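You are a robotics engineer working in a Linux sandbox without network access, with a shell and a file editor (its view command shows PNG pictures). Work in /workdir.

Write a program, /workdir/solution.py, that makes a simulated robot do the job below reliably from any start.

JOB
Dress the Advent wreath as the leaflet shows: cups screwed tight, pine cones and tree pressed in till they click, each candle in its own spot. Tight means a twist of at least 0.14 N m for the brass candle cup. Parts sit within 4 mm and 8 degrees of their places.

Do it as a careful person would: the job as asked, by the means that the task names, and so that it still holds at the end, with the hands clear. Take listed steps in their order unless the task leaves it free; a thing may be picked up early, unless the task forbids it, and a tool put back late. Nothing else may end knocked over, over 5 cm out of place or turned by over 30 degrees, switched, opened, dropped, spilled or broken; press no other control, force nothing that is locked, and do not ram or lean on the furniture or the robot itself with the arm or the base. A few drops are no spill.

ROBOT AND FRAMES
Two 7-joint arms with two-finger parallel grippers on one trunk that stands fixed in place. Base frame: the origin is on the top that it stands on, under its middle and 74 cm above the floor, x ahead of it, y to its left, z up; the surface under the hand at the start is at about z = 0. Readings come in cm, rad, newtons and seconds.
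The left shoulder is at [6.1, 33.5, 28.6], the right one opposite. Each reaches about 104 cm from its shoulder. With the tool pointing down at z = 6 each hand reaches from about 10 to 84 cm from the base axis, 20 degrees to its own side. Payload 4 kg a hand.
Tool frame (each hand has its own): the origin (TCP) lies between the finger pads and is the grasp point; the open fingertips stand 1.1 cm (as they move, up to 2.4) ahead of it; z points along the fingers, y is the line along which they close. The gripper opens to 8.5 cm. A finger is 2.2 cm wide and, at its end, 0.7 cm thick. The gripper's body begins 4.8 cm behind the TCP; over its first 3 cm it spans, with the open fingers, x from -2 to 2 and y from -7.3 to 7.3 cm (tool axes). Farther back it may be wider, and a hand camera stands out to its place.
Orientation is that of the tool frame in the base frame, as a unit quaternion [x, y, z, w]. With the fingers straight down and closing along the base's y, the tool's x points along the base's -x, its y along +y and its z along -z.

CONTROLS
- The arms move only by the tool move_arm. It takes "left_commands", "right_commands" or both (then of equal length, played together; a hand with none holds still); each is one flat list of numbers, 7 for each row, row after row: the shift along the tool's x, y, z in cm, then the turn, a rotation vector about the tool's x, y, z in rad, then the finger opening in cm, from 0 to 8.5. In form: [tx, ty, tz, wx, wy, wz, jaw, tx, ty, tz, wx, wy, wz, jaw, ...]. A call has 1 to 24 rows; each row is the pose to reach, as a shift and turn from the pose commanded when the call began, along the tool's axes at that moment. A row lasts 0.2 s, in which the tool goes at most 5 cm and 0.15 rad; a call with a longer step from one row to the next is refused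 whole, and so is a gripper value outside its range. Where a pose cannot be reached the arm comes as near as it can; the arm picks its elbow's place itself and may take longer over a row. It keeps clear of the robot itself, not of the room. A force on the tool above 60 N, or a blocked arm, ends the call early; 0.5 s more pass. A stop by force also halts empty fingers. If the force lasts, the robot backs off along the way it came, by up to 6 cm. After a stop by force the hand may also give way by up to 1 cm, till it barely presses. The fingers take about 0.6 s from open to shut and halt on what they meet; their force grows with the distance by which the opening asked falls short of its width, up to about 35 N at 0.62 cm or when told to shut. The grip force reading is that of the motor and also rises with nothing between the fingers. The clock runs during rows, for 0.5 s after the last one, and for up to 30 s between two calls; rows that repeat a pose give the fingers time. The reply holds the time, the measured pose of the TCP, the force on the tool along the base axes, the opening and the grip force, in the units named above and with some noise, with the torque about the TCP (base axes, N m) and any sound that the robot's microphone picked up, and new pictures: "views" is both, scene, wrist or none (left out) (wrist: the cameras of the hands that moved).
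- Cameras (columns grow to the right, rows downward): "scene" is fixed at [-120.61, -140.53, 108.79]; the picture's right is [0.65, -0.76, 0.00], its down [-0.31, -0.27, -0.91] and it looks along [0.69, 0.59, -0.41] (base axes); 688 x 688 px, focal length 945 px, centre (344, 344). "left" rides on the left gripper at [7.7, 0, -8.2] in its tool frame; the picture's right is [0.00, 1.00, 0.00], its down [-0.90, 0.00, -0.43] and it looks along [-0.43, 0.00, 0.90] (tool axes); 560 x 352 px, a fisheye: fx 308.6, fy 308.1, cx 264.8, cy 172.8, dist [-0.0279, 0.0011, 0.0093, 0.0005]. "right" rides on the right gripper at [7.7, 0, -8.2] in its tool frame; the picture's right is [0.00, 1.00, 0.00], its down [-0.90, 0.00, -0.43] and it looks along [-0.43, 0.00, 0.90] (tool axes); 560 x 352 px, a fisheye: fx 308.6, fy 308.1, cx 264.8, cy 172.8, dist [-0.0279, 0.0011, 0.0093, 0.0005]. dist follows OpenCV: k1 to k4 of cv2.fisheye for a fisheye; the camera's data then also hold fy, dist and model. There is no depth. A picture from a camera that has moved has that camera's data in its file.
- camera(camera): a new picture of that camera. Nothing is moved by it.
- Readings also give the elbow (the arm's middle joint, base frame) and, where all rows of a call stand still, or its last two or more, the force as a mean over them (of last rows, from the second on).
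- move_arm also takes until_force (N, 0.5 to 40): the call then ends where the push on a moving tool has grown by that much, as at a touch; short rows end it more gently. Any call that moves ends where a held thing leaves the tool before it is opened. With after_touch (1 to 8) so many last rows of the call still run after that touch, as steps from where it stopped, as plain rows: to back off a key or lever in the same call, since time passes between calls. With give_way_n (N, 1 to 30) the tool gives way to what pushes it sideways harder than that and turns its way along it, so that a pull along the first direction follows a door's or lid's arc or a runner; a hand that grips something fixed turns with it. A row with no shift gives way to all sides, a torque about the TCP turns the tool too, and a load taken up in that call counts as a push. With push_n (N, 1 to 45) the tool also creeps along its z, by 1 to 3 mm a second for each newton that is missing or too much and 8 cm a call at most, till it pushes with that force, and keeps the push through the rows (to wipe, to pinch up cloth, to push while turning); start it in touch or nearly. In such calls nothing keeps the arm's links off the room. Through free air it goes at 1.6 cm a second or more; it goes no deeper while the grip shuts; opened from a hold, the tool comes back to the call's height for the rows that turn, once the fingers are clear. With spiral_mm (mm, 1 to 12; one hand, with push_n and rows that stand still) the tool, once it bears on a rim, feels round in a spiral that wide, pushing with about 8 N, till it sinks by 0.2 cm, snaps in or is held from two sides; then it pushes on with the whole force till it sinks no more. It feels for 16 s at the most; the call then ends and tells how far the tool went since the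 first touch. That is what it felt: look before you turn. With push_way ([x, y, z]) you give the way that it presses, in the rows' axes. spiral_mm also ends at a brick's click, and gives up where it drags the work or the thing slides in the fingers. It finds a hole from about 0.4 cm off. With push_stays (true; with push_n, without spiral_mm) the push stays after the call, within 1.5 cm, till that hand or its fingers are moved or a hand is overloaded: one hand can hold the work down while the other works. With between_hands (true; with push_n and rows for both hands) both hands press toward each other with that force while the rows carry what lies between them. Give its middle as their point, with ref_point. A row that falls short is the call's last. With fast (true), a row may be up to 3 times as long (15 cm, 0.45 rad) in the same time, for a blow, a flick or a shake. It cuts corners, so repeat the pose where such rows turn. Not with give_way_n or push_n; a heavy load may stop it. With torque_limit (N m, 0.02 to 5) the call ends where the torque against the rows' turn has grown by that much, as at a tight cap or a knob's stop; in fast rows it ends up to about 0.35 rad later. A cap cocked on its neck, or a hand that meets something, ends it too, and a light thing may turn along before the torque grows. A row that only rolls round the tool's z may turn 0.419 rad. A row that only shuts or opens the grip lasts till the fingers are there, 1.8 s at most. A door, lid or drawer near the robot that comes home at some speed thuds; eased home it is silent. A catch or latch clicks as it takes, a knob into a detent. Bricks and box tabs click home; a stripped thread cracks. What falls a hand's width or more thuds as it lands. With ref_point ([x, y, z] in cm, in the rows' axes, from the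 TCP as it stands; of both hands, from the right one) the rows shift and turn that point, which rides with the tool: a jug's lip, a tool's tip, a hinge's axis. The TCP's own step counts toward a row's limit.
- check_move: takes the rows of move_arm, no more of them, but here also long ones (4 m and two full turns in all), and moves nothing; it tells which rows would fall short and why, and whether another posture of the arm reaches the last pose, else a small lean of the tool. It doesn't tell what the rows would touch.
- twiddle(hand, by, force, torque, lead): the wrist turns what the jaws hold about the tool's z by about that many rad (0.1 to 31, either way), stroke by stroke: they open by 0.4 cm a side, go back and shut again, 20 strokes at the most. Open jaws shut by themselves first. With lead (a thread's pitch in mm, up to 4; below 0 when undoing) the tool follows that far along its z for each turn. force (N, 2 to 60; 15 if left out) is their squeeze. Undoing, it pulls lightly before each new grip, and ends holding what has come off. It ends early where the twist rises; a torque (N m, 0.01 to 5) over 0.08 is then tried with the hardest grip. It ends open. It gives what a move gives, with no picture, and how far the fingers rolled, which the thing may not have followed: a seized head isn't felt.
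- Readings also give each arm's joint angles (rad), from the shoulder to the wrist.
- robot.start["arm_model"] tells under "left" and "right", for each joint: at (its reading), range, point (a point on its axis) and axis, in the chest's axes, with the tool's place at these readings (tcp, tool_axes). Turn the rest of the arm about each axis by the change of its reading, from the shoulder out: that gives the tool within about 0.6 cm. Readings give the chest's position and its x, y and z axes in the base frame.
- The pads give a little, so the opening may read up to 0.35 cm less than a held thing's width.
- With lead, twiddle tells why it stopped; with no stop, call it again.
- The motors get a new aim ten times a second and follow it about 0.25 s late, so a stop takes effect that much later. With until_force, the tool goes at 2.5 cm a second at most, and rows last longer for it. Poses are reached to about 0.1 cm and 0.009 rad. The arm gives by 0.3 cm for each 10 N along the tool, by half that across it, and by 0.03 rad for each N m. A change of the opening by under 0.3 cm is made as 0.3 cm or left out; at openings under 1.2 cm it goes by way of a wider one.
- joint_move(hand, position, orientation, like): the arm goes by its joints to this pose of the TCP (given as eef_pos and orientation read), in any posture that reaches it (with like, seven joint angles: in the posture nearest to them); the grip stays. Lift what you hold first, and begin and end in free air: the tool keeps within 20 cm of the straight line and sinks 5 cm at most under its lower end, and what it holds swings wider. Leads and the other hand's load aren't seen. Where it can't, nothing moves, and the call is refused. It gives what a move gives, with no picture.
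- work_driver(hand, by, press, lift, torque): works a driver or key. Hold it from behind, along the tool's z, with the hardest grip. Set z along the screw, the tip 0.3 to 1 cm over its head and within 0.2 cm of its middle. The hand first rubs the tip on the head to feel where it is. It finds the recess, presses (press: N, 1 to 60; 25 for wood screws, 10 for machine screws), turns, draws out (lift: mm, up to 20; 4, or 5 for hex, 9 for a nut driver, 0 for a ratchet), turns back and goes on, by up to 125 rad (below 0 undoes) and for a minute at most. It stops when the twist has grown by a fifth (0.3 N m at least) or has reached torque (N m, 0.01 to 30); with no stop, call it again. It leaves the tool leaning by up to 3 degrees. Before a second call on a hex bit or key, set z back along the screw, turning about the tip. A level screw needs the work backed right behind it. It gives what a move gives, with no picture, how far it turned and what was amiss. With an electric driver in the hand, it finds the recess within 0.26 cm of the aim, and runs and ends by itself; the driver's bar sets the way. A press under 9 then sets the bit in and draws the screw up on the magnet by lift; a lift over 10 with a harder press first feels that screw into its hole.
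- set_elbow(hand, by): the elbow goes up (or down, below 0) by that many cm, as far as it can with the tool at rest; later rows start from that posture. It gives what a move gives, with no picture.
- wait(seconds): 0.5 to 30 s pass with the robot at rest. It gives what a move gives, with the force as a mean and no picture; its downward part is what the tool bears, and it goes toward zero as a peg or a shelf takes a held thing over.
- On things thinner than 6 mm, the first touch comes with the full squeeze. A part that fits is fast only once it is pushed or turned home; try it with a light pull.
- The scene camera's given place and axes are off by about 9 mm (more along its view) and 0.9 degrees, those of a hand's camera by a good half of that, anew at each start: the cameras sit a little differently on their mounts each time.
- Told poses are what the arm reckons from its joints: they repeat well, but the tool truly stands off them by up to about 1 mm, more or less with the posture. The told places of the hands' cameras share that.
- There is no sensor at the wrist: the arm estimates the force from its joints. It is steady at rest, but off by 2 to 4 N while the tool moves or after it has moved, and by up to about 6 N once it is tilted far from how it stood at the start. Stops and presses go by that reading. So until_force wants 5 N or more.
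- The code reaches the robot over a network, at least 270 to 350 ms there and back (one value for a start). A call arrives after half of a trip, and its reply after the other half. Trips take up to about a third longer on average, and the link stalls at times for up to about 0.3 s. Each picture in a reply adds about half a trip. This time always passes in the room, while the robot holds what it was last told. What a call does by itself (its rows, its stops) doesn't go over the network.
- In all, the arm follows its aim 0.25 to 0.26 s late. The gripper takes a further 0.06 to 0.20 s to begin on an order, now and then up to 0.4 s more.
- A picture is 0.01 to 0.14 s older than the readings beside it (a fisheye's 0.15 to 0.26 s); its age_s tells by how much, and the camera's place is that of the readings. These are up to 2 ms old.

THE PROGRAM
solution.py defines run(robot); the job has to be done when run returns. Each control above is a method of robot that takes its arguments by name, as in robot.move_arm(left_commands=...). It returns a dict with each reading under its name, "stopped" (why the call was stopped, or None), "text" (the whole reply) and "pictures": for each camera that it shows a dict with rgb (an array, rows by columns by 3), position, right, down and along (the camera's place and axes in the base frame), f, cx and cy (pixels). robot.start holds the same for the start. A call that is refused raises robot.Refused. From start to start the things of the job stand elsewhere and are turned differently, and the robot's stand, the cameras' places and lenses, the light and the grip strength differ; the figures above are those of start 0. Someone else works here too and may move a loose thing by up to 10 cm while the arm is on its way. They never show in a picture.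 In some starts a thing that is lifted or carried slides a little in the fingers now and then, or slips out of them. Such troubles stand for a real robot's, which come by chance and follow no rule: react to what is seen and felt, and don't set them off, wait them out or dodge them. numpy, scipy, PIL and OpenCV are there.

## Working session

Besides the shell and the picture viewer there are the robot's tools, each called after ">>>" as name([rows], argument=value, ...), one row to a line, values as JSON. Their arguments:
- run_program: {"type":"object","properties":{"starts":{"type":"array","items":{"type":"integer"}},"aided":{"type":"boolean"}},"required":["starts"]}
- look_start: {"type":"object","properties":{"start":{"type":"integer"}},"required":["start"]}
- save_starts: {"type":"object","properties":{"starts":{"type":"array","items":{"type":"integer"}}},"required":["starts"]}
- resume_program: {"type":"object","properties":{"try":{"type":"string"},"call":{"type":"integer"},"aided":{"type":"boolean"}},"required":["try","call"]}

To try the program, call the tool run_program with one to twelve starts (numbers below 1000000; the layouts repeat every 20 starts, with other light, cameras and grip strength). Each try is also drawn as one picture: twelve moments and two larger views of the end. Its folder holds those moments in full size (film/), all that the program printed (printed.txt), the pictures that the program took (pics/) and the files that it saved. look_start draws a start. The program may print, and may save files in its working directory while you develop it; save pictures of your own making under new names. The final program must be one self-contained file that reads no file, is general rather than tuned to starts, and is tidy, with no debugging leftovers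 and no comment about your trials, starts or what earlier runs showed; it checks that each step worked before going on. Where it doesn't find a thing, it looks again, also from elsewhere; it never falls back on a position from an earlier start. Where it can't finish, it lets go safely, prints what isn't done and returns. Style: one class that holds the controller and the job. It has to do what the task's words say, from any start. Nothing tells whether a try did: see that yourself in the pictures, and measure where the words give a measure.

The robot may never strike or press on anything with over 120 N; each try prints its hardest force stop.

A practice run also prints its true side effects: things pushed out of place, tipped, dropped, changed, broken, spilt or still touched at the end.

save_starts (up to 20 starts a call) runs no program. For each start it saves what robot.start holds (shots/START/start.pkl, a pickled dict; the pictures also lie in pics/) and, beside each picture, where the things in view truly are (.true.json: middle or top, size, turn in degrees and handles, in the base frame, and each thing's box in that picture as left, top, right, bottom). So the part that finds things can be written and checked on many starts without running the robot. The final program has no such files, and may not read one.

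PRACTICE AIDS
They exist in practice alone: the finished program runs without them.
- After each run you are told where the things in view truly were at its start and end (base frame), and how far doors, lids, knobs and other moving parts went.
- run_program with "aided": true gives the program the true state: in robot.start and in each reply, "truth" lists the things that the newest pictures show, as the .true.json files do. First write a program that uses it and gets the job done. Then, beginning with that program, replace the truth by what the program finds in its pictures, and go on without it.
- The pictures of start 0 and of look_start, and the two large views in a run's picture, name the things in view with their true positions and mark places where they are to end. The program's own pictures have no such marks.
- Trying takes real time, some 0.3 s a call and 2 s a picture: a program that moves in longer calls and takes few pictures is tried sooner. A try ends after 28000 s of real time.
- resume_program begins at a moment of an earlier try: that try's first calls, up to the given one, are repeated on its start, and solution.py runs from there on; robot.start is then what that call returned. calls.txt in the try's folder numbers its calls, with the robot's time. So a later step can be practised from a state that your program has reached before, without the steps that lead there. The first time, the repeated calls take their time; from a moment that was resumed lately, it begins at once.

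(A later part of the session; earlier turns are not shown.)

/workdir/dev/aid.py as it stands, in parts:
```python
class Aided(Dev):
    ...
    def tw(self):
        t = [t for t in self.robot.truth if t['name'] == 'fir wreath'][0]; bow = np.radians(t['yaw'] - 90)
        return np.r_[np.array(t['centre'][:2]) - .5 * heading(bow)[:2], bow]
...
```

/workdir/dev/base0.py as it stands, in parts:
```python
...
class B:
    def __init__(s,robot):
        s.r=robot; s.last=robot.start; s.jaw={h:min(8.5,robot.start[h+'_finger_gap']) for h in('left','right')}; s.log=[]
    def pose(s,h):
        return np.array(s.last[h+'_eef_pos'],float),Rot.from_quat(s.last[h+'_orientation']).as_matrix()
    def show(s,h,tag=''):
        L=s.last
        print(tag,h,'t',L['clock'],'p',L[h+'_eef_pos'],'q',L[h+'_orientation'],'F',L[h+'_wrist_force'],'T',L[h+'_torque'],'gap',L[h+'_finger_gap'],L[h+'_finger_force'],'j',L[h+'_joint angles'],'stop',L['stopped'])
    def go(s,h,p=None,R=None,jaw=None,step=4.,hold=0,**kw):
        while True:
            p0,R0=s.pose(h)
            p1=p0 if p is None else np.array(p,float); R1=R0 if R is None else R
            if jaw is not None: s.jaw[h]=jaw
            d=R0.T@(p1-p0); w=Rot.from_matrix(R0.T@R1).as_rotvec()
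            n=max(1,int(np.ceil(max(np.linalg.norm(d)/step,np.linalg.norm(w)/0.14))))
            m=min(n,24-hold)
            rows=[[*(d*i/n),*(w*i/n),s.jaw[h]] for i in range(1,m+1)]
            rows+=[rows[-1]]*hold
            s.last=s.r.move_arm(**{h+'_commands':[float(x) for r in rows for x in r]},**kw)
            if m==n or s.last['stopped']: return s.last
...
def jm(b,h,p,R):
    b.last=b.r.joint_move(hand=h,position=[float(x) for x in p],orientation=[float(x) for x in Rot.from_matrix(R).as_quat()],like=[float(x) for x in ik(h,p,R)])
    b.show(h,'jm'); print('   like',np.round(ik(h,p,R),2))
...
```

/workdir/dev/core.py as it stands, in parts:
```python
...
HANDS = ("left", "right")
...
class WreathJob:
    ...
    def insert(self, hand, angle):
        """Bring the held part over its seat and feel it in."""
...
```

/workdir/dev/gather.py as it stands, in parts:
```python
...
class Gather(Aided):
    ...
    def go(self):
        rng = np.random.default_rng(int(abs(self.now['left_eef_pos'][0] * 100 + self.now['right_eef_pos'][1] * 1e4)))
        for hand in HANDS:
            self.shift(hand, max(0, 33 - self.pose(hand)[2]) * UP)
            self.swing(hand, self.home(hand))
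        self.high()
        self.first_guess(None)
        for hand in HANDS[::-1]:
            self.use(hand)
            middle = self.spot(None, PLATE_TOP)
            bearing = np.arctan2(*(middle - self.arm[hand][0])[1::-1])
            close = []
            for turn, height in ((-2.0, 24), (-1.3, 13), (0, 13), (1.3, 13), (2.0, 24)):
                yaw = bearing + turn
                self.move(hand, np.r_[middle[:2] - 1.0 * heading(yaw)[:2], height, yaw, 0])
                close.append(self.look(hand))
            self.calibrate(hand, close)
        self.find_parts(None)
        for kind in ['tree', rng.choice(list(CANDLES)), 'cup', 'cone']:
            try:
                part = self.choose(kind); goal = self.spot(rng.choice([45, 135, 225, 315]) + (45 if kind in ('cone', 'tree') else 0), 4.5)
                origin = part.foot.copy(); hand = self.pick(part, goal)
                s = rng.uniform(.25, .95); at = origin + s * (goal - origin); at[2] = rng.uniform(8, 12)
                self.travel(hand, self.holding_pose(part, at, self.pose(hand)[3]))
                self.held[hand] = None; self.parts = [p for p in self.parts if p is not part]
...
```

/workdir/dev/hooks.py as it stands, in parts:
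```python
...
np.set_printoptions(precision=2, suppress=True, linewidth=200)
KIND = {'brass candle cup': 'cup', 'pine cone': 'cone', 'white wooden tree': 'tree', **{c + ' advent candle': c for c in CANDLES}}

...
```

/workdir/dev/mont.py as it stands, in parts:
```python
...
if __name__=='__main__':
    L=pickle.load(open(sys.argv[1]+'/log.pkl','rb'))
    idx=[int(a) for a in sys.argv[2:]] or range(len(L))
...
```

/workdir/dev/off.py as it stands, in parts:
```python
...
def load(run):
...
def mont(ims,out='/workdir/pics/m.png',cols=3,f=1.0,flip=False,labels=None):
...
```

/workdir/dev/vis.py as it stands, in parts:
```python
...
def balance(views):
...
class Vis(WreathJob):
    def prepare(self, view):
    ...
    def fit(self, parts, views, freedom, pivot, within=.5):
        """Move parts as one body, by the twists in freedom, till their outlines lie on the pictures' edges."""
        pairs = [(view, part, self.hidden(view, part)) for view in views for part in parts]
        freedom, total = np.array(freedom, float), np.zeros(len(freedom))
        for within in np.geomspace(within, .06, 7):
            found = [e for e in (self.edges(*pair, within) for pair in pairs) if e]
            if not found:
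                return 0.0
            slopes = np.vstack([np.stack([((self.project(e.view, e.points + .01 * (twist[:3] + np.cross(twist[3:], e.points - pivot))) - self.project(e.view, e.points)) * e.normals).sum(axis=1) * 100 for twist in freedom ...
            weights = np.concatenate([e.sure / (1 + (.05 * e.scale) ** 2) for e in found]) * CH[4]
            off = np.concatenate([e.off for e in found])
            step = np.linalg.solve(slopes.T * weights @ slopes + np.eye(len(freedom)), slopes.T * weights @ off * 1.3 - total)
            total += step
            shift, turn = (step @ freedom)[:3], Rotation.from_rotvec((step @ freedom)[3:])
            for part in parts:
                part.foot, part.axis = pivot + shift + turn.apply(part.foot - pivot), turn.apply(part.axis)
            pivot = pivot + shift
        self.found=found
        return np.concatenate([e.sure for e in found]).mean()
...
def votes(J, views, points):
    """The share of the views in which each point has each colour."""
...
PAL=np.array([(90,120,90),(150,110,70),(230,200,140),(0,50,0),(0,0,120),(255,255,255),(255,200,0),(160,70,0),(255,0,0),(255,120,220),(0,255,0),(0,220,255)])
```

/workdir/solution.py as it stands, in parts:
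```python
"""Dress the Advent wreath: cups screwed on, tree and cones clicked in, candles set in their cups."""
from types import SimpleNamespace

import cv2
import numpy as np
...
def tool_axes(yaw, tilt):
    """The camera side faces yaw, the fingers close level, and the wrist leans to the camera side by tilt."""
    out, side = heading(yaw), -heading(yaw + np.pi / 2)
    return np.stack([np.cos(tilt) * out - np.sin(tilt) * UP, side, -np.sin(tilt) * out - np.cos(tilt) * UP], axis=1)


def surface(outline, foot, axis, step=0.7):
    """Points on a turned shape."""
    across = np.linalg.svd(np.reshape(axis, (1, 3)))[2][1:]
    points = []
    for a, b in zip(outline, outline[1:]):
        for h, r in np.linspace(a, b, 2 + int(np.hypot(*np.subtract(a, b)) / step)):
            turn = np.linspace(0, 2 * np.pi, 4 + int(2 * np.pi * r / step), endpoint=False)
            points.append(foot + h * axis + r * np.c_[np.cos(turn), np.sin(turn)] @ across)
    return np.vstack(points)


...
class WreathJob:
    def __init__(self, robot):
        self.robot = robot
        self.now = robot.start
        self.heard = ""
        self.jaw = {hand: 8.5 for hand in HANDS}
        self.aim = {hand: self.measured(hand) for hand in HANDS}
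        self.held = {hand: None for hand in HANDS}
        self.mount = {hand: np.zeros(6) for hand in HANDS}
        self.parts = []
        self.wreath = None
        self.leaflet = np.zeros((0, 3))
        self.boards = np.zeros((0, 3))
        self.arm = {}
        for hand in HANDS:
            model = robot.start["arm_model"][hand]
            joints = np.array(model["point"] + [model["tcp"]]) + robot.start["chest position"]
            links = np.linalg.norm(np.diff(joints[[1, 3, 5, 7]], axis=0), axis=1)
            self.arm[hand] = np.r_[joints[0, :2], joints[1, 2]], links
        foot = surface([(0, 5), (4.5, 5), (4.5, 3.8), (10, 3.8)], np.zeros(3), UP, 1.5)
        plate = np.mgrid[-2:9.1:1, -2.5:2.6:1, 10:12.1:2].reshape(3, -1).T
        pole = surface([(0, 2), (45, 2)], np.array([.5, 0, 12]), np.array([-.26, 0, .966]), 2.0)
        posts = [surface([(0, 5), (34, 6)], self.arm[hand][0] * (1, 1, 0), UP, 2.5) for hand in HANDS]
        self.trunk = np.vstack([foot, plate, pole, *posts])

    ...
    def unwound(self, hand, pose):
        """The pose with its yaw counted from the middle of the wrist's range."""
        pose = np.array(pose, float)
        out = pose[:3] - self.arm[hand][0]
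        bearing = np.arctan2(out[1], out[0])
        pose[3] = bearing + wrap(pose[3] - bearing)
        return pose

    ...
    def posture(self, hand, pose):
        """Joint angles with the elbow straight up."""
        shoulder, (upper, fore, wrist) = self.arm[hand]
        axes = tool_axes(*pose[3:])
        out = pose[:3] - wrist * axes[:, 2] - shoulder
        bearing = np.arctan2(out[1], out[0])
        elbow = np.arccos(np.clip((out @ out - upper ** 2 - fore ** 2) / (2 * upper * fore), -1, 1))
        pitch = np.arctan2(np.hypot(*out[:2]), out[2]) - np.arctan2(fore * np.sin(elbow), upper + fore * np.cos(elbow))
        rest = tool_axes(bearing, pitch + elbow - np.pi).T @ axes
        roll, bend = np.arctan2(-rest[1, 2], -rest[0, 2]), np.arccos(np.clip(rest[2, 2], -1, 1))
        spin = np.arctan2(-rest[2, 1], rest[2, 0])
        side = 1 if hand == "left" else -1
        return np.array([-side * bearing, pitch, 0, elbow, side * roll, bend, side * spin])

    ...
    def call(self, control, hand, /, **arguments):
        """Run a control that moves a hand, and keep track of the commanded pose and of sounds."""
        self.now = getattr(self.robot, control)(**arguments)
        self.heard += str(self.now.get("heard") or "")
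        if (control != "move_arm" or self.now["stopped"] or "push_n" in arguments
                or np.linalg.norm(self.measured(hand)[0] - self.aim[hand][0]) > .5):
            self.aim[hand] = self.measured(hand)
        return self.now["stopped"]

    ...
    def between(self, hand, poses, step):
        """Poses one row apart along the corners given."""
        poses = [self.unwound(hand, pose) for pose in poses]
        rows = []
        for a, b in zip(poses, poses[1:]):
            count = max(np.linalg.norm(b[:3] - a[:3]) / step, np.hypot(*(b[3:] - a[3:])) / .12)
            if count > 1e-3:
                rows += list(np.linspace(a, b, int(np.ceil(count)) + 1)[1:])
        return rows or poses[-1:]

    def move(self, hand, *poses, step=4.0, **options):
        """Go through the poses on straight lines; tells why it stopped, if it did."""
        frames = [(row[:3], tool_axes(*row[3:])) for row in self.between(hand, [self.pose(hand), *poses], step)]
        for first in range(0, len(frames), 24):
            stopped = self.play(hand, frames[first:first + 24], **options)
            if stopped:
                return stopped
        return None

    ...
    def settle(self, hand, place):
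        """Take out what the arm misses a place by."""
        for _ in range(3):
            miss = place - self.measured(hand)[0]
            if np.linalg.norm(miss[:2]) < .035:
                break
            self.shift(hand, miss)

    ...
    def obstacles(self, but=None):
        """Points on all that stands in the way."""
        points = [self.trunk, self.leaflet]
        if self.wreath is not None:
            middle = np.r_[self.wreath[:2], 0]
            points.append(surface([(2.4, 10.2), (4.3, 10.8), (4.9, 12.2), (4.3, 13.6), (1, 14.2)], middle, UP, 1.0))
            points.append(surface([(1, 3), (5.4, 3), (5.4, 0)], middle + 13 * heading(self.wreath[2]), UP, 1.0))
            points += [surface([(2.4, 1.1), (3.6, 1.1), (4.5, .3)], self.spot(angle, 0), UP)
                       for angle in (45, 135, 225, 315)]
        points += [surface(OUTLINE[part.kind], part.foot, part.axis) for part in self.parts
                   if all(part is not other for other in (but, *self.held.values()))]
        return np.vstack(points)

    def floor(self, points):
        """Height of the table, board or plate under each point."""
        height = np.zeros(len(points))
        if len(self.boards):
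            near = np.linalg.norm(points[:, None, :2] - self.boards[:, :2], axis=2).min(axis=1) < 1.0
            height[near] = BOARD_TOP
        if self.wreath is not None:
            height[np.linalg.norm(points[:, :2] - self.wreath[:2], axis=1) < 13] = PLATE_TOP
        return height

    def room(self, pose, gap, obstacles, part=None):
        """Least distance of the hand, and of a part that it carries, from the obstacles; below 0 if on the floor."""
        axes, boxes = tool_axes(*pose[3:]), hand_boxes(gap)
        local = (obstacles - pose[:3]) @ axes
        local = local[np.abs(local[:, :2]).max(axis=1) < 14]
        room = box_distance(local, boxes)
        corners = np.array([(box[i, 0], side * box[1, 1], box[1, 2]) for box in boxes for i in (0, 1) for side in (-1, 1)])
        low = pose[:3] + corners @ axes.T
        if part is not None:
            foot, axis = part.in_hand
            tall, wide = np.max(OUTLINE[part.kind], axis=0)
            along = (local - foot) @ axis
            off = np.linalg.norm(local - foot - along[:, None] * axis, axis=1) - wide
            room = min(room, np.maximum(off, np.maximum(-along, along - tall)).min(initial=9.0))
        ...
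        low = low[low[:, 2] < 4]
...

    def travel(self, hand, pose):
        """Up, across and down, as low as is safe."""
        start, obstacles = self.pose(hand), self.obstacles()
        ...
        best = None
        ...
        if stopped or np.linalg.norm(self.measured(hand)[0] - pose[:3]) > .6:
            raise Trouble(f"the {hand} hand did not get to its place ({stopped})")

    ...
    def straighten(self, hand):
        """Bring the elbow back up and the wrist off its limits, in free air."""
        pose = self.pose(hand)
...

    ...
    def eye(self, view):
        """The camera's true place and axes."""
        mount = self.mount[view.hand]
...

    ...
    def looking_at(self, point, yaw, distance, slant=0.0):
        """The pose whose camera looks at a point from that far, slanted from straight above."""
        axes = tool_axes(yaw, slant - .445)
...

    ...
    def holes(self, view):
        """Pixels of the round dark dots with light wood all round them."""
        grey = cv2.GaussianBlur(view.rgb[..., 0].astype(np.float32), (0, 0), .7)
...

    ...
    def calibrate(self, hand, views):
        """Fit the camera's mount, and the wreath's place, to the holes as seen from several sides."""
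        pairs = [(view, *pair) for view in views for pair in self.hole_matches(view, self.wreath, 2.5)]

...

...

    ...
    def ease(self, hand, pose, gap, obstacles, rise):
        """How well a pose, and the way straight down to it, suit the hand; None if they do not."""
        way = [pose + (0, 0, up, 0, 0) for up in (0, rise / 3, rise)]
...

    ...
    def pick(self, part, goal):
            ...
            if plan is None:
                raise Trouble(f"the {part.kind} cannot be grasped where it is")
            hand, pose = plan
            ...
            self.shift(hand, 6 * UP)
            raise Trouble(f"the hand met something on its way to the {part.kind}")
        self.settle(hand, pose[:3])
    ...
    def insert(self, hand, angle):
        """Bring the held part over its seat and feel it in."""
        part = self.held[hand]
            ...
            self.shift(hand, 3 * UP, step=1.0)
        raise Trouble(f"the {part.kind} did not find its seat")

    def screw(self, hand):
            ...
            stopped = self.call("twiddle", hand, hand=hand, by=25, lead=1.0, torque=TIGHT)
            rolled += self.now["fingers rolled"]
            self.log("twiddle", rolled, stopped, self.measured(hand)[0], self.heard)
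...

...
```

```bash
cd /workdir; tail -32 runs/011_start104/log.txt | cut -c1-250 | grep -v "^  " ; tail -4 runs/011_start104/log.txt | cut -c1-600; echo; grep -v "^  File\|^    " runs/011_start119/log.txt | cut -c1-250 | tail -32; grep -h "STOP\|trouble" runs/011*/log.txt | cut -c1-200
```

```text
[135 247] travel right [25.84 -2.44 16.49  1.05 -0.1 ] height 16.49 score 1.8
[137 252] travel right [23.32 -3.9  16.49  3.14 -0.1 ] height 16.49 score 1.8
Traceback (most recent call last):
Refused: it found no way there; nothing moved

Refused: it found no way there; nothing moved


[117 205] travel right [ 29.   -33.01  30.     0.    -0.35] height 30.0 score 1.8
[123 215] high [29.   33.   30.    0.   -0.35] [29.02 33.06 29.94]
[125 219] high [31.  47.  30.   1.3 -0.1] [30.98 47.12 30.03]
[127 222] high [43.  42.  30.   0.2 -0.4] [42.98 42.08 29.95]
[129 225] high [43.   15.   30.   -0.3  -0.35] [43.06 15.09 29.98]
[131 228] high [27.  17.  30.  -0.5 -0.1] [27.03 17.08 29.96]
[133 231] high [26.   24.   30.   -1.6  -0.25] [26.05 23.99 29.99]
[133 231] travel left [29.   32.99 30.    0.   -0.35] height 30.0 score 1.8
[137 238] high [ 29.   -33.    30.    -0.    -0.35] [ 28.96 -33.04  29.91]
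[139 242] high [ 31.  -47.   30.   -1.3  -0.1] [ 30.93 -47.1   29.96]
[141 245] high [ 43.  -42.   30.   -0.2  -0.4] [ 43.   -42.08  29.88]
[143 249] high [ 43.   -15.    30.     0.3   -0.35] [ 43.14 -15.24  29.92]
[145 252] high [ 27.  -17.   30.    0.5  -0.1] [ 27.09 -16.98  29.94]
[147 256] high [ 26.   -24.    30.     1.6   -0.25] [ 26.07 -23.93  29.98]
[147 256] inspect {'name': 'brass candle cup', 'centre': [32.5, -8.5, 1.8], 'size': [4.2, 4.2, 3.4], 'yaw': -67.0, 'tilt': 44, 'foot_top_z': [-1.3, 4.9]} 10
[147 256] travel right [ 32.5  -10.18  16.39   4.71  -0.1 ] height 30.0 score 1.8
[150 264] travel right [33.34 -7.04 16.39  1.05 -0.1 ] height 16.39 score 1.8
[152 270] travel right [30.82 -8.5  16.39  3.14 -0.1 ] height 16.39 score 1.8
[156 283] inspect {'name': 'pine cone', 'centre': [73.4, -16.3, 0.5], 'size': [3.2, 3.2, 5.6], 'yaw': -172.0, 'tilt': 98, 'foot_top_z': [-1.7, 2.6]} 8
[156 283] travel right [ 73.4  -17.98  15.09   4.71  -0.1 ] height 23.99 score 1.3
   STOP 157 move_arm stopped in row 20 (right hand): the arm was blocked (hand on something outside); the commanded pose is now the measured one
[157 288] trouble the right hand did not get to its place (stopped in row 20 (right hand): the arm was blocked (hand on something outside); the commanded pose is now the measured one)
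[157 288] travel right [ 74.86 -15.46  15.09   0.52  -0.1 ] height 24.83 score 0.8
   STOP 158 move_arm stopped in row 7 (right hand): the force on the tool passed its limit at 60 N (the readings are from after the stop); the commanded pose is now the measured one
[158 291] trouble the right hand did not get to its place (stopped in row 7 (right hand): the force on the tool passed its limit at 60 N (the readings are from after the stop); the commanded pose is now the measured one)
[158 291] travel right [ 72.56 -14.84  15.09   2.09  -0.1 ] height 25.86 score -1.2
   STOP 159 move_arm stopped in row 20 (right hand): the arm was blocked; the commanded pose is now the measured one
[159 297] trouble the right hand did not get to its place (stopped in row 20 (right hand): the arm was blocked; the commanded pose is now the measured one)
[161 302] travel right [ 29.   -33.01  30.     0.    -0.35] height 30.27 score 1.8
Traceback (most recent call last):
<run_path>.Trouble: the right hand did not get to its place (None)

[54 108] trouble the tree cannot be grasped where it is
   STOP 102 move_arm stopped in row 4 (right hand): the held thing left the tool; the commanded pose is now the measured one
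[103 178] trouble the cup slipped out of the fingers
[55 108] trouble the tree cannot be grasped where it is
   STOP 157 move_arm stopped in row 20 (right hand): the arm was blocked (hand on something outside); the commanded pose is now the measured one
[157 288] trouble the right hand did not get to its place (stopped in row 20 (right hand): the arm was blocked (hand on something outside); the commanded pose is now the measured one)
   STOP 158 move_arm stopped in row 7 (right hand): the force on the tool passed its limit at 60 N (the readings are from after the stop); the commanded pose is now the measured one
[158 291] trouble the right hand did not get to its place (stopped in row 7 (right hand): the force on the tool passed its limit at 60 N (the readings are from after the stop); the commanded pose is n
   STOP 159 move_arm stopped in row 20 (right hand): the arm was blocked; the commanded pose is now the measured one
[159 297] trouble the right hand did not get to its place (stopped in row 20 (right hand): the arm was blocked; the commanded pose is now the measured one)
```

```bash
cd /workdir && python3 - <<'E'
import sys; sys.path.insert(0,'dev')
from off import *
J,V=load('011_start106')
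print([(v.index,v.tag) for v in V])
H=[v for v in V if v.tag.startswith('high')]
mont([v.rgb for v in H[12:]],cols=3,f=.9)
E
```

```text
[(0, 'high:753'), (1, 'high:753'), (2, 'high:753'), (3, 'high:753'), (4, 'high:753'), (5, 'high:753'), (6, 'high:753'), (7, 'high:753'), (8, 'high:753'), (9, 'high:753'), (10, 'high:753'), (11, 'high:753'), (12, 'go:778'), (13, 'go:778'), (14, 'go:778'), (15, 'go:778'), (16, 'go:778'), (17, 'go:778'), (18, 'go:778'), (19, 'go:778'), (20, 'go:778'), (21, 'go:778'), (22, 'pick:475'), (23, 'pick:488'), (24, 'pick:494'), (25, 'pick:497'), (26, 'pick:475'), (27, 'pick:488'), (28, 'pick:494'), (29, 'pick:497'), (30, 'pick:475'), (31, 'pick:488'), (32, 'pick:494'), (33, 'pick:497'), (34, 'pick:475'), (35, 'pick:488'), (36, 'pick:494'), (37, 'pick:497'), (38, 'high:753'), (39, 'high:753'), (40, 'high:753'), (41, 'high:753'), (42, 'high:753'), (43, 'high:753'), (44, 'high:753'), (45, 'high:753'), (46, 'high:753'), (47, 'high:753'), (48, 'high:753'), (49, 'high:753'), (50, 'go:800'), (51, 'go:800'), (52, 'go:800'), (53, 'go:800'), (54, 'go:800'), (55, 'go:800')]
```

View /workdir/pics/m.png

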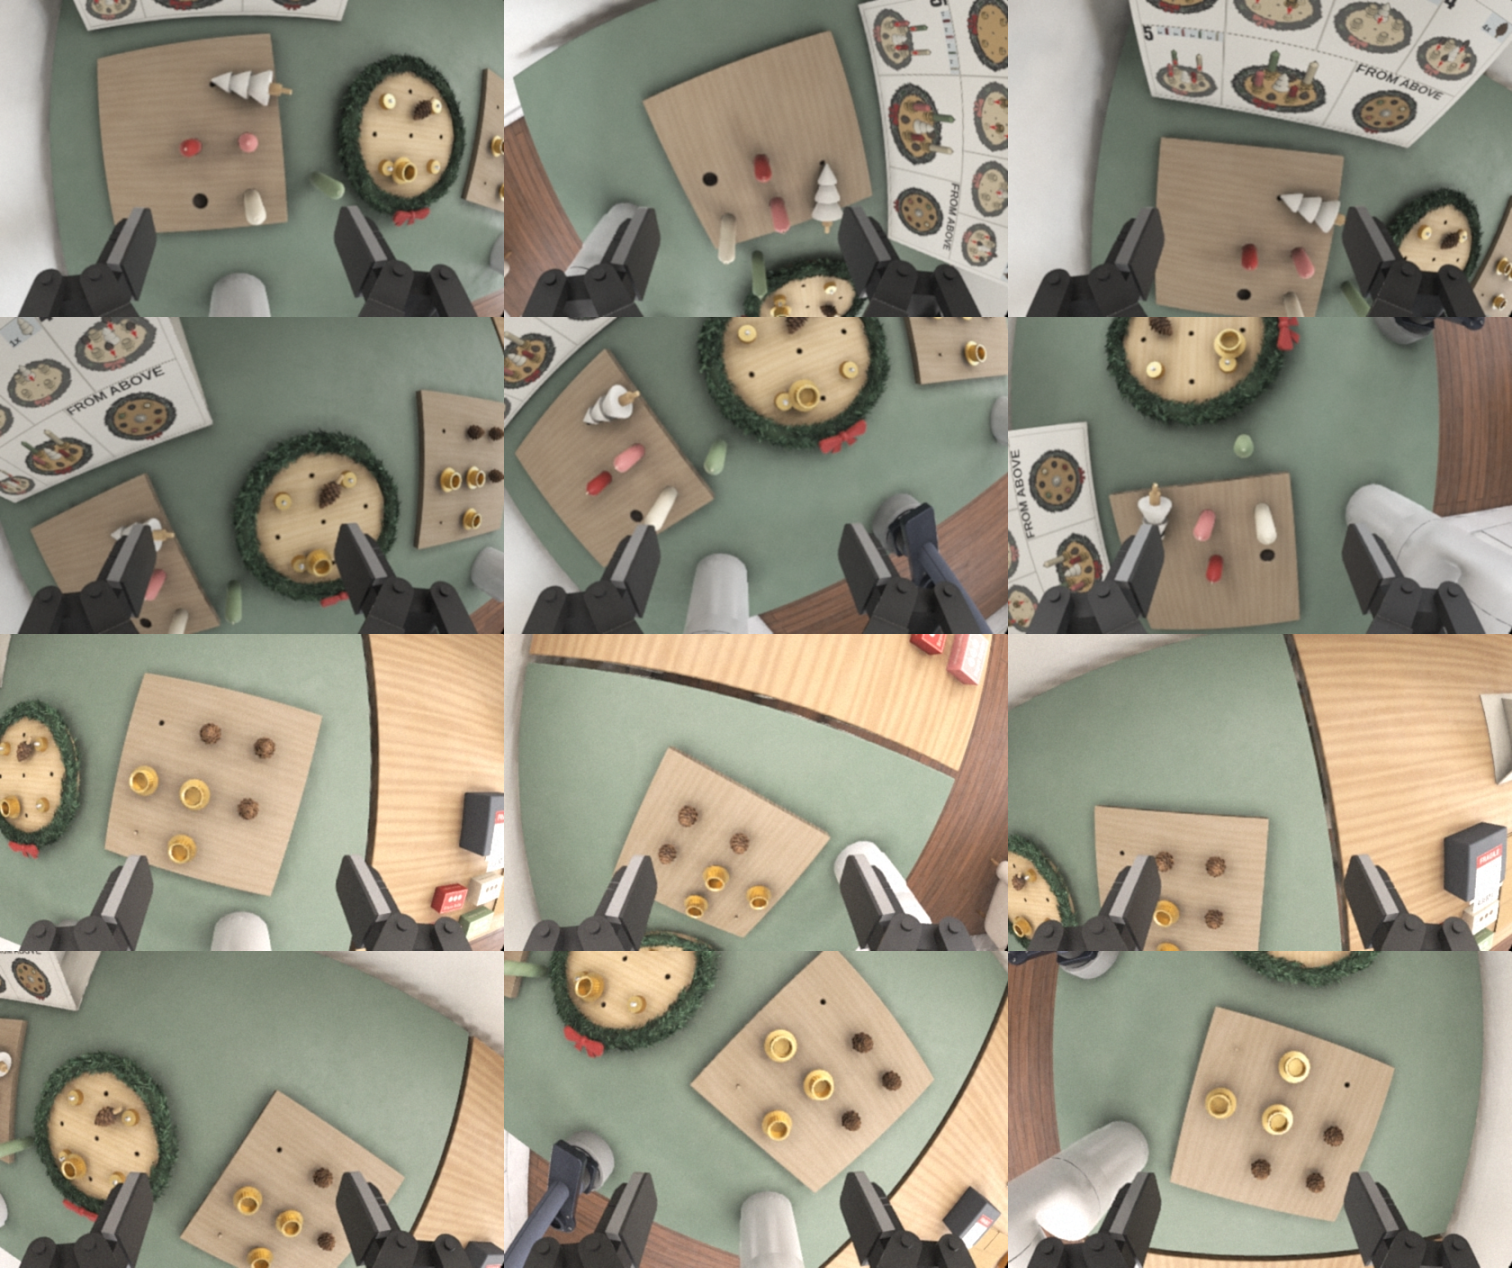

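```bash
cd /workdir && cat > /tmp/v1.py <<'E'
import sys,time; sys.path.insert(0,'/workdir/dev')
from vis import *
ims=[];L=[]
for r in sorted(glob.glob('/workdir/runs/011*')):
    J,V=load(r); J.__class__=Vis
    H=[v for v in V if v.tag.startswith('high')][:12]
    J.table={h:balance([v for v in H if v.hand==h]) for h in HANDS}
    for v in H: J.prepare(v)
    g=np.stack(np.meshgrid(np.arange(85,-5,-1.),np.arange(75,-70,-1.),[0.],indexing='ij'),-1)[:,:,0]
    vt,c=votes(J,H,g)
    im=np.clip(np.stack(list(vt.values()),-1)@PAL,0,255).astype(np.uint8)
    T=vt['table']>.5
    print(r[-3:],J.table,'xmax',g[:,:,0][T.sum(1)>12].max(),'xmin',g[:,:,0][T.sum(1)>12].min(),'ymax',g[0,:,1][T.sum(0)>15].max(),'ymin',g[0,:,1][T.sum(0)>15].min())
    ims.append(im); L.append(r[-3:])
mont(ims,cols=3,f=3.3,labels=L)
E
python3 /tmp/v1.py
```

```text
100 {'left': array([ 4.8 , -0.08,  0.12], dtype=float32), 'right': array([ 4.97, -0.07,  0.11], dtype=float32)} xmax 71.0 xmin -4.0 ymax 66.0 ymin -53.0
102 {'left': array([ 5.06, -0.08,  0.11], dtype=float32), 'right': array([ 5.02, -0.06,  0.12], dtype=float32)} xmax 71.0 xmin -4.0 ymax 71.0 ymin -48.0
104 {'left': array([ 4.89, -0.09,  0.1 ], dtype=float32), 'right': array([ 4.98, -0.11,  0.1 ], dtype=float32)} xmax 71.0 xmin -4.0 ymax 66.0 ymin -53.0
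106 {'left': array([ 4.87, -0.09,  0.11], dtype=float32), 'right': array([ 5.1 , -0.06,  0.12], dtype=float32)} xmax 71.0 xmin -4.0 ymax 66.0 ymin -53.0
108 {'left': array([ 4.87, -0.05,  0.11], dtype=float32), 'right': array([ 4.99, -0.03,  0.12], dtype=float32)} xmax 71.0 xmin -4.0 ymax 66.0 ymin -53.0
111 {'left': array([ 4.7 , -0.08,  0.11], dtype=float32), 'right': array([ 4.95, -0.09,  0.1 ], dtype=float32)} xmax 71.0 xmin -4.0 ymax 66.0 ymin -53.0
112 {'left': array([ 4.84, -0.16,  0.08], dtype=float32), 'right': array([ 5.09, -0.07,  0.12], dtype=float32)} xmax 71.0 xmin -4.0 ymax 71.0 ymin -48.0
114 {'left': array([ 4.86, -0.01,  0.14], dtype=float32), 'right': array([ 4.94, -0.07,  0.11], dtype=float32)} xmax 66.0 xmin -4.0 ymax 71.0 ymin -48.0
115 {'left': array([ 4.86, -0.06,  0.12], dtype=float32), 'right': array([ 4.98, -0.07,  0.13], dtype=float32)} xmax 71.0 xmin -4.0 ymax 66.0 ymin -53.0
117 {'left': array([ 4.84, -0.07,  0.1 ], dtype=float32), 'right': array([ 4.99, -0.1 ,  0.1 ], dtype=float32)} xmax 66.0 xmin -4.0 ymax 56.0 ymin -63.0
118 {'left': array([ 4.84, -0.1 ,  0.09], dtype=float32), 'right': array([ 5.02, -0.09,  0.09], dtype=float32)} xmax 71.0 xmin -4.0 ymax 66.0 ymin -53.0
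119 {'left': array([ 4.87, -0.09,  0.11], dtype=float32), 'right': array([ 4.95, -0.07,  0.11], dtype=float32)} xmax 71.0 xmin -4.0 ymax 66.0 ymin -53.0
```

View /workdir/pics/m.png

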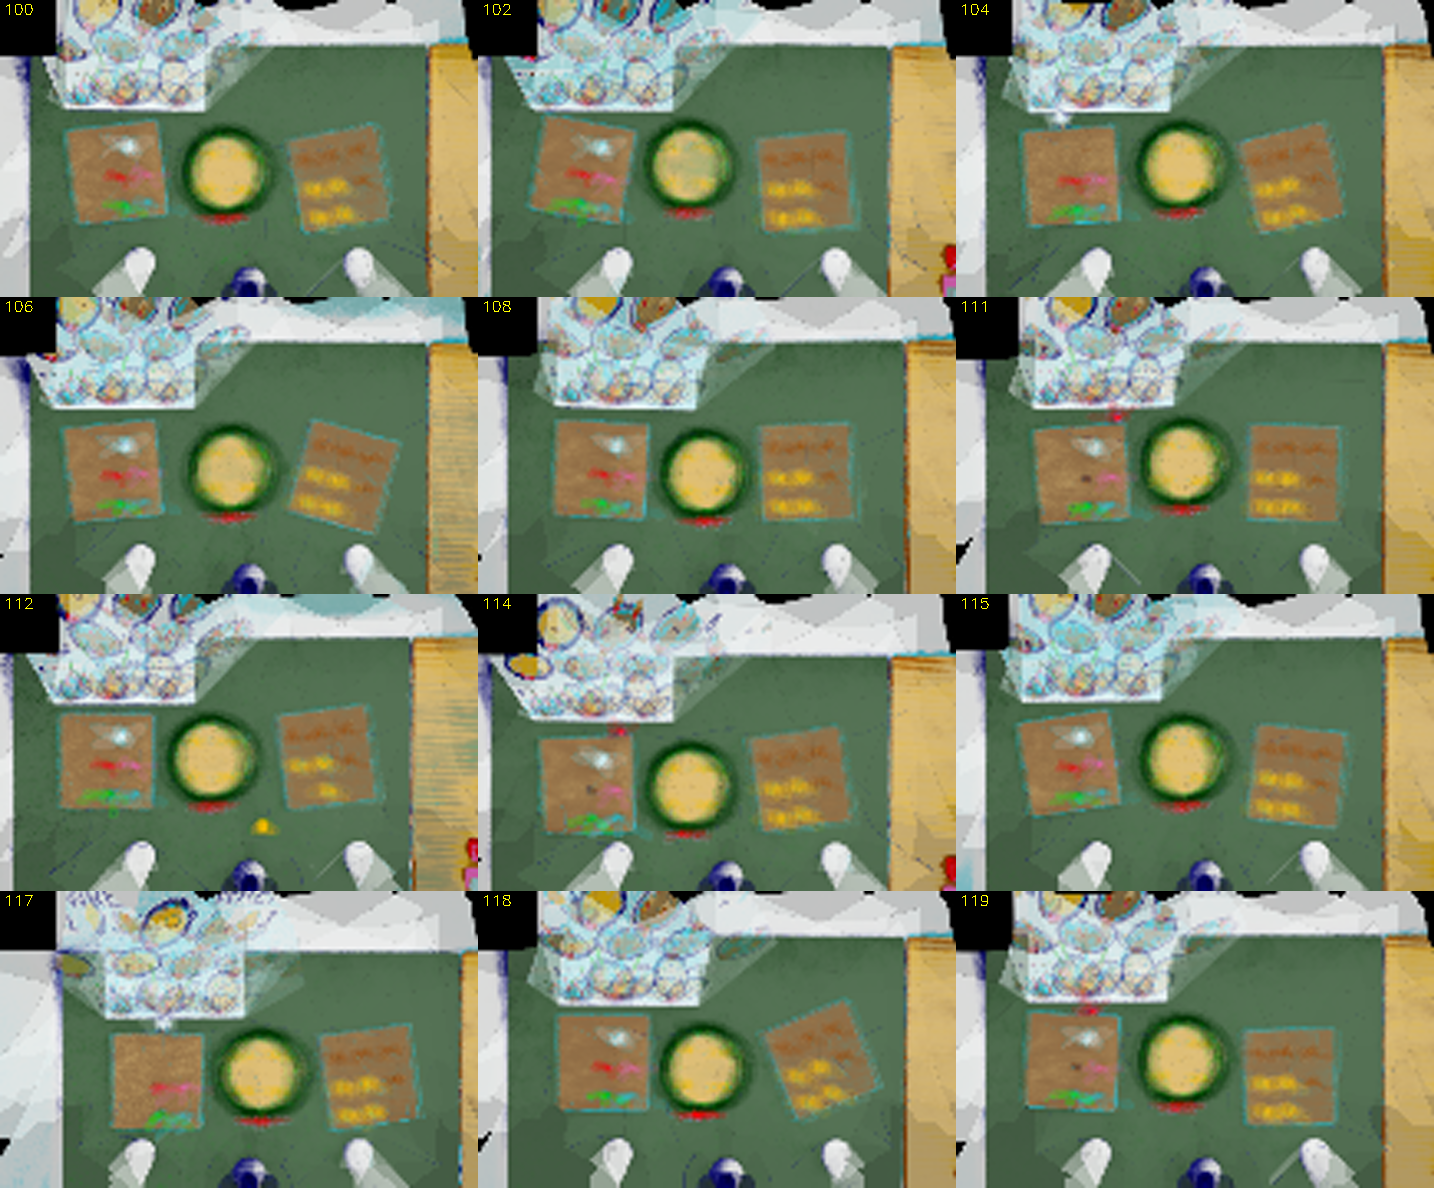

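```bash
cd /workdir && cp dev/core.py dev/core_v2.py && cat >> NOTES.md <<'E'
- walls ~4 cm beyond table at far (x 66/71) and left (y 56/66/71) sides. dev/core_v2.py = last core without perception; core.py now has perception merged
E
cat > dev/core.py <<'E'
"""Dress the Advent wreath: cups screwed on, tree and cones clicked in, candles set in their cups.

Lengths are in cm and angles in rad. A pose is x, y, z, yaw, tilt. A part is a turned shape with a foot and an axis.
"""
from itertools import product
from types import SimpleNamespace

import cv2
import numpy as np
from scipy import ndimage
from scipy.optimize import least_squares
from scipy.spatial import cKDTree
from scipy.spatial.transform import Rotation

HANDS = ("left", "right")
UP = np.array([0.0, 0.0, 1.0])
TWISTS = np.eye(6)

# The leaflet's steps: the part, and its place in degrees anticlockwise from the bow (None is the middle).
STEPS = [("cup", 45), ("cup", 135), ("cup", 315), ("cup", 225), ("tree", None),
         ("cone", 90), ("cone", 180), ("cone", 0), ("cone", 270),
         ("red", 45), ("pink", 315), ("green", 225), ("cream", 135)]
TIGHT = .25

BOARD_TOP, PLATE_TOP, RING = 1.8, 2.4, 7.2
CANDLES = {"red": 7.5, "pink": 9.0, "green": 10.5, "cream": 12.0}
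# Height above the part's foot, and radius there.
OUTLINE = {
    "cup": [(0, .87), (1.25, .87), (1.25, 2.1), (1.42, 2.1), (1.42, 1.48), (3.4, 1.48)],
    "cone": [(0, .3), (1.4, .3), (1.4, .65), (2.0, 1.16), (2.8, 1.43), (3.6, 1.33), (4.4, 1.03), (5.2, .59), (5.6, .3)],
    "tree": [(0, .35), (1.4, .35), (1.4, .8), (3.1, .8), (3.1, 2.42), (5.8, 1.3), (5.8, 1.96), (8.5, .9), (8.5, 1.45),
             (11.0, .2)],
    **{name: [(0, 1.1), (tall - 1.15, 1.1), (tall, .28)] for name, tall in CANDLES.items()},
}
# Up to this height a part is bare wood.
BARE = {"cone": 1.2, "tree": 2.8}
# Where a part can be held, best first: height above its foot, how far the fingertips reach past that, and width.
GRIPS = {"cup": [(2.6, .9, 2.95), (1.35, .9, 4.2)], "cone": [(3.1, 1.0, 3.1)],
         "tree": [(8.5, 1.2, 2.75), (5.8, 1.2, 3.8)],
         **{name: [(tall - 2.6, 1.4, 2.2), (tall / 2, 1.4, 2.2)] for name, tall in CANDLES.items()}}
# Height of a part's foot where it meets the mouth of its seat, and where it is home.
SEAT = {"cup": (4.5, 3.6), "cone": (PLATE_TOP, 1.0), "tree": (PLATE_TOP, 1.0), **{name: (7.0, 5.0) for name in CANDLES}}
# How deep a part stands in the board that it comes on.
SOCKET = {"cup": 0, "cone": 1.4, "tree": 1.4, **{name: 1.6 for name in CANDLES}}
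# The leans from upright at which a part rests on a flat top.
RESTS = {"cup": (0, .77, 1.9, np.pi), "cone": (1.7,), "tree": (1.8,), **{name: (0, np.pi / 2) for name in CANDLES}}

# Tints relative to the table's: least brightness, a dim and a bright sample, and the spread in hue.
COLOURS = {
    "table": (-.6, (-.1, 0, 0), (.3, .02, -.02), (.022, .018)),
    "board": (-.45, (0, .21, .055), (.45, .17, .015), (.018, .018)),
    "plate": (-.4, (0, .24, .13), (.6, .17, .07), (.02, .028)),
    "fir": (-1.4, (-.6, -.065, .06), (-.25, -.03, .03), (.04, .035)),
    "dark": (-1.6, (-1, .10, -.087), (-.3, .10, -.085), (.025, .03)),
    "tree": (-.25, (0, .125, -.05), (.8, .09, -.10), (.018, .022)),
    "cup": (-1.1, (-.4, .37, .5), (.5, .18, .2), (.06, .12)),
    "cone": (-1.5, (-1.3, .26, .04), (-.25, .32, .12), (.032, .035)),
    "red": (-1.1, (-.3, .82, -.045), (0, .75, -.06), (.11, .03)),
    "pink": (-.7, (0, .5, -.06), (.45, .37, -.085), (.04, .025)),
    "green": (-.7, (-.1, .005, .102), (.35, -.005, .06), (.022, .022)),
    "cream": (-.5, (0, .163, .03), (.65, .105, -.05), (.017, .02)),
}
MISTAKEN_FOR = {"tree": "cream", "cream": "tree", "red": "pink"}
# Poses from which the left hand sees its half of the table; the right hand's are mirrored.
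SURVEY = [(29, 33, 30, 0, -.35), (31, 43, 30, 1.3, -.15), (43, 41, 30, .2, -.4), (43, 15, 30, -.3, -.35),
          (27, 17, 30, -.5, -.1), (26, 24, 30, -1.6, -.25)]
GRID = np.moveaxis(np.mgrid[0:78, -68:76, 0:1][..., 0], 0, -1).astype(float)


def wrap(angle):
    return (angle + np.pi) % (2 * np.pi) - np.pi


def heading(angle):
    return np.array([np.cos(angle), np.sin(angle), 0.0])


def leaning(yaw, lean):
    return np.cos(lean) * UP + np.sin(lean) * heading(yaw)


def above(pose, height):
    return pose + (0, 0, height, 0, 0)


def tool_axes(yaw, tilt):
    """The camera side faces yaw, the fingers close level, and the wrist leans to the camera side by tilt."""
    return np.stack([leaning(yaw, tilt + np.pi / 2), -heading(yaw + np.pi / 2), -leaning(yaw, tilt)], axis=1)


def across(axis):
    return np.linalg.svd(np.reshape(axis, (1, 3)))[2][1:]


def circle(axis, count):
    turn = np.linspace(0, 2 * np.pi, count, endpoint=False)
    return np.c_[np.cos(turn), np.sin(turn)] @ across(axis)


def surface(outline, foot, axis=UP, step=.7):
    """Points on a turned shape."""
    return np.vstack([foot + h * axis + r * circle(axis, 4 + int(2 * np.pi * r / step))
                      for a, b in zip(outline, outline[1:])
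                      for h, r in np.linspace(a, b, 2 + int(np.hypot(*np.subtract(a, b)) / step))])


def new_part(kind, foot, axis=UP, sunk=0):
    return SimpleNamespace(kind=kind, foot=foot, axis=axis, sunk=sunk, step=None, score=0, examined=False)


def middle_of(part):
    return part.foot + OUTLINE[part.kind][-1][0] / 2 * part.axis


def rings(part):
    """Circles round the part, from where it comes out of its hole to its top."""
    outline = OUTLINE[part.kind]
    dense = np.vstack([np.linspace(a, b, 2 + int((b[0] - a[0]) / 1.2)) for a, b in zip(outline, outline[1:])])
    dense = dense[dense[:, 0] > part.sunk - .01]
    return part.foot + dense[:, :1, None] * part.axis + dense[:, 1:, None] * circle(part.axis, 36)


def fingertip(gap):
    return np.sqrt(32.7 - (gap / 2 - .5) ** 2) - 3.2


def hand_boxes(gap):
    """The fingers, the gripper, the wrist and the camera as boxes in the tool frame, mirrored to y > 0."""
    y, tip = gap / 2, fingertip(gap)
    return np.array([[(-1.1, y, tip - 3.8), (1.1, y + .75, tip)],
                     [(-.8, y, tip - 3.8), (.8, y + 1.4, tip - .6)],
                     [(-1.95, y, tip - 5.3), (1.95, y + 1.4, tip - 3.8)],
                     [(-1.4, y, tip - 5.7), (1.4, y + 3.15, tip - 4.4)],
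                     [(-2, 1.5, -4.8), (2, min(y + 4.0, 7.3), tip - 5.5)],
                     [(-2, 0, -7.8), (2, min(y + 4.5, 7.3), -4.6)],
                     [(-3.8, 0, -14), (3.8, 4.5, -7.8)],
                     [(-4.7, 0, -35), (4.7, 4.7, -14)],
                     [(3.8, 0, -13), (10.5, 2.6, -7.2)],
                     [(0, 0, -18), (8, 4.6, -14)]])


def box_distance(points, boxes):
    points = np.c_[points[:, 0], np.abs(points[:, 1]), points[:, 2]][:, None]
    out = np.maximum(boxes[:, 0] - points, points - boxes[:, 1])
    return (np.linalg.norm(np.maximum(out, 0), axis=2) + np.minimum(out.max(axis=2), 0)).min(initial=9.0)


def seen_from(place, points):
    """How far points lie ahead of and beside a place given as x, y, angle."""
    out = points[..., :2] - place[:2]
    return out @ heading(place[2])[:2], out @ heading(place[2] + np.pi / 2)[:2]


def tint(rgb):
    """Brightness, red against green, and green against blue."""
    logs = np.log(rgb + np.float32(10))
    return np.stack([logs.mean(axis=-1), logs[..., 0] - logs[..., 1], logs[..., 1] - logs[..., 2]], axis=-1)


def table_tint(views):
    """The commonest greenish tint, which gives a camera's exposure and colour cast."""
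    tints = np.vstack([tint(cv2.blur(view.rgb, (4, 4))[::4, ::4]).reshape(-1, 3) for view in views])
    tints = tints[(tints[:, 0] > 4.2) & (tints[:, 0] < 5.4)]
    table = np.array([0, -.09, .11])
    for radius in (.12, .1, .08, .06, .04, .03):
        table = np.median(tints[np.linalg.norm((tints - table)[:, 1:], axis=1) < radius], axis=0)
    return table.astype(np.float32)


def sample(picture, pixels, border=0):
    flat = pixels.reshape(-1, 2).astype(np.float32)
    rows = np.resize(flat, (len(flat) // 1000 + 1, 1000, 2))
    values = cv2.remap(picture, rows, None, cv2.INTER_LINEAR, borderValue=border)
    return values.reshape(-1, *picture.shape[2:])[:len(flat)].reshape(*pixels.shape[:-1], *picture.shape[2:])


def paint(mask, loops):
    """Fill what lies between each loop of pixels and the next."""
    for a, b in zip(loops, loops[1:]):
        cv2.fillConvexPoly(mask, cv2.convexHull(np.round(np.vstack([a, b]) * 8).astype(np.int32)), 1, shift=3)
    return mask


def best_match(layers, stencils, degrees, allowed=True):
    """The x, y and angle at which stencils best cover their layers of the grid, and how well they do."""
    offsets, angles = np.moveaxis(np.mgrid[-26:27, -26:27], 0, -1), np.radians(degrees)
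    scores = allowed * np.array([np.mean([
        cv2.filter2D(np.float32(layer), -1, np.float32(stencil / stencil.sum()), borderType=cv2.BORDER_CONSTANT)
        for layer, stencil in zip(layers, stencils(*seen_from(np.r_[0, 0, angle], offsets)))], axis=0)
        for angle in angles])
    k, i, j = np.unravel_index(scores.argmax(), scores.shape)
    turn, shift = wrap(angles - angles[k]), GRID[..., :2] - GRID[i, j, :2]
    weight = np.exp((scores - scores.max()) / .015) * (np.abs(turn) < .4)[:, None, None] * (np.abs(shift).max(axis=2) < 4)
    weight /= weight.sum()
    return np.r_[np.einsum("kij,ijx->x", weight, GRID[..., :2]), angles[k] + weight.sum(axis=(1, 2)) @ turn], scores.max()


class WreathJob:
    """The controller and the job. A step that does not work raises RuntimeError."""

    def __init__(self, robot):
        self.robot = robot
        self.now = robot.start
        self.heard = ""
        self.jaw = {hand: 8.5 for hand in HANDS}
        self.aim = {hand: self.measured(hand) for hand in HANDS}
        self.held = {hand: None for hand in HANDS}
        self.mount = {hand: np.zeros(6) for hand in HANDS}
        self.table = {}
        self.calibrated = set()
        self.wreath = self.leaflet = self.bounds = None
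        self.boards, self.parts, self.doubts = [], [], []
        self.arm = {}
        for hand in HANDS:
            model = robot.start["arm_model"][hand]
            joints = np.array(model["point"] + [model["tcp"]]) + robot.start["chest position"]
            links = np.linalg.norm(np.diff(joints[[1, 3, 5, 7]], axis=0), axis=1)
            self.arm[hand] = SimpleNamespace(shoulder=np.r_[joints[0, :2], joints[1, 2]], links=links,
                                             side=np.sign(joints[0, 1]))
        self.fixtures = np.vstack([
            surface([(0, 5), (4.5, 5), (4.5, 3.8), (10, 3.8)], np.zeros(3), UP, 1.5),
            np.mgrid[-2:9.1:1, -2.5:2.6:1, 10:12.1:2].reshape(3, -1).T,
            surface([(0, 2), (45, 2)], np.array([.5, 0, 12]), leaning(np.pi, .26), 2.0),
            *(surface([(0, 5), (34, 6)], arm.shoulder * (1, 1, 0), UP, 2.5) for arm in self.arm.values())])
        self.surroundings = np.zeros((0, 3))

    def log(self, *words): pass

    # ---------------------------------------------------------------- arms

    def measured(self, hand):
        return np.array(self.now[hand + "_eef_pos"]), Rotation.from_quat(self.now[hand + "_orientation"]).as_matrix()

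    def gap(self, hand):
        return self.now[hand + "_finger_gap"]

    def bearing(self, hand, point):
        out = point[:2] - self.arm[hand].shoulder[:2]
        return np.arctan2(out[1], out[0])

    def unwound(self, hand, pose):
        """The pose with its yaw counted from the middle of the wrist's range."""
        bearing = self.bearing(hand, pose)
        return np.r_[pose[:3], bearing + wrap(pose[3] - bearing), pose[4]]

    def pose(self, hand):
        """The commanded pose."""
        place, axes = self.aim[hand]
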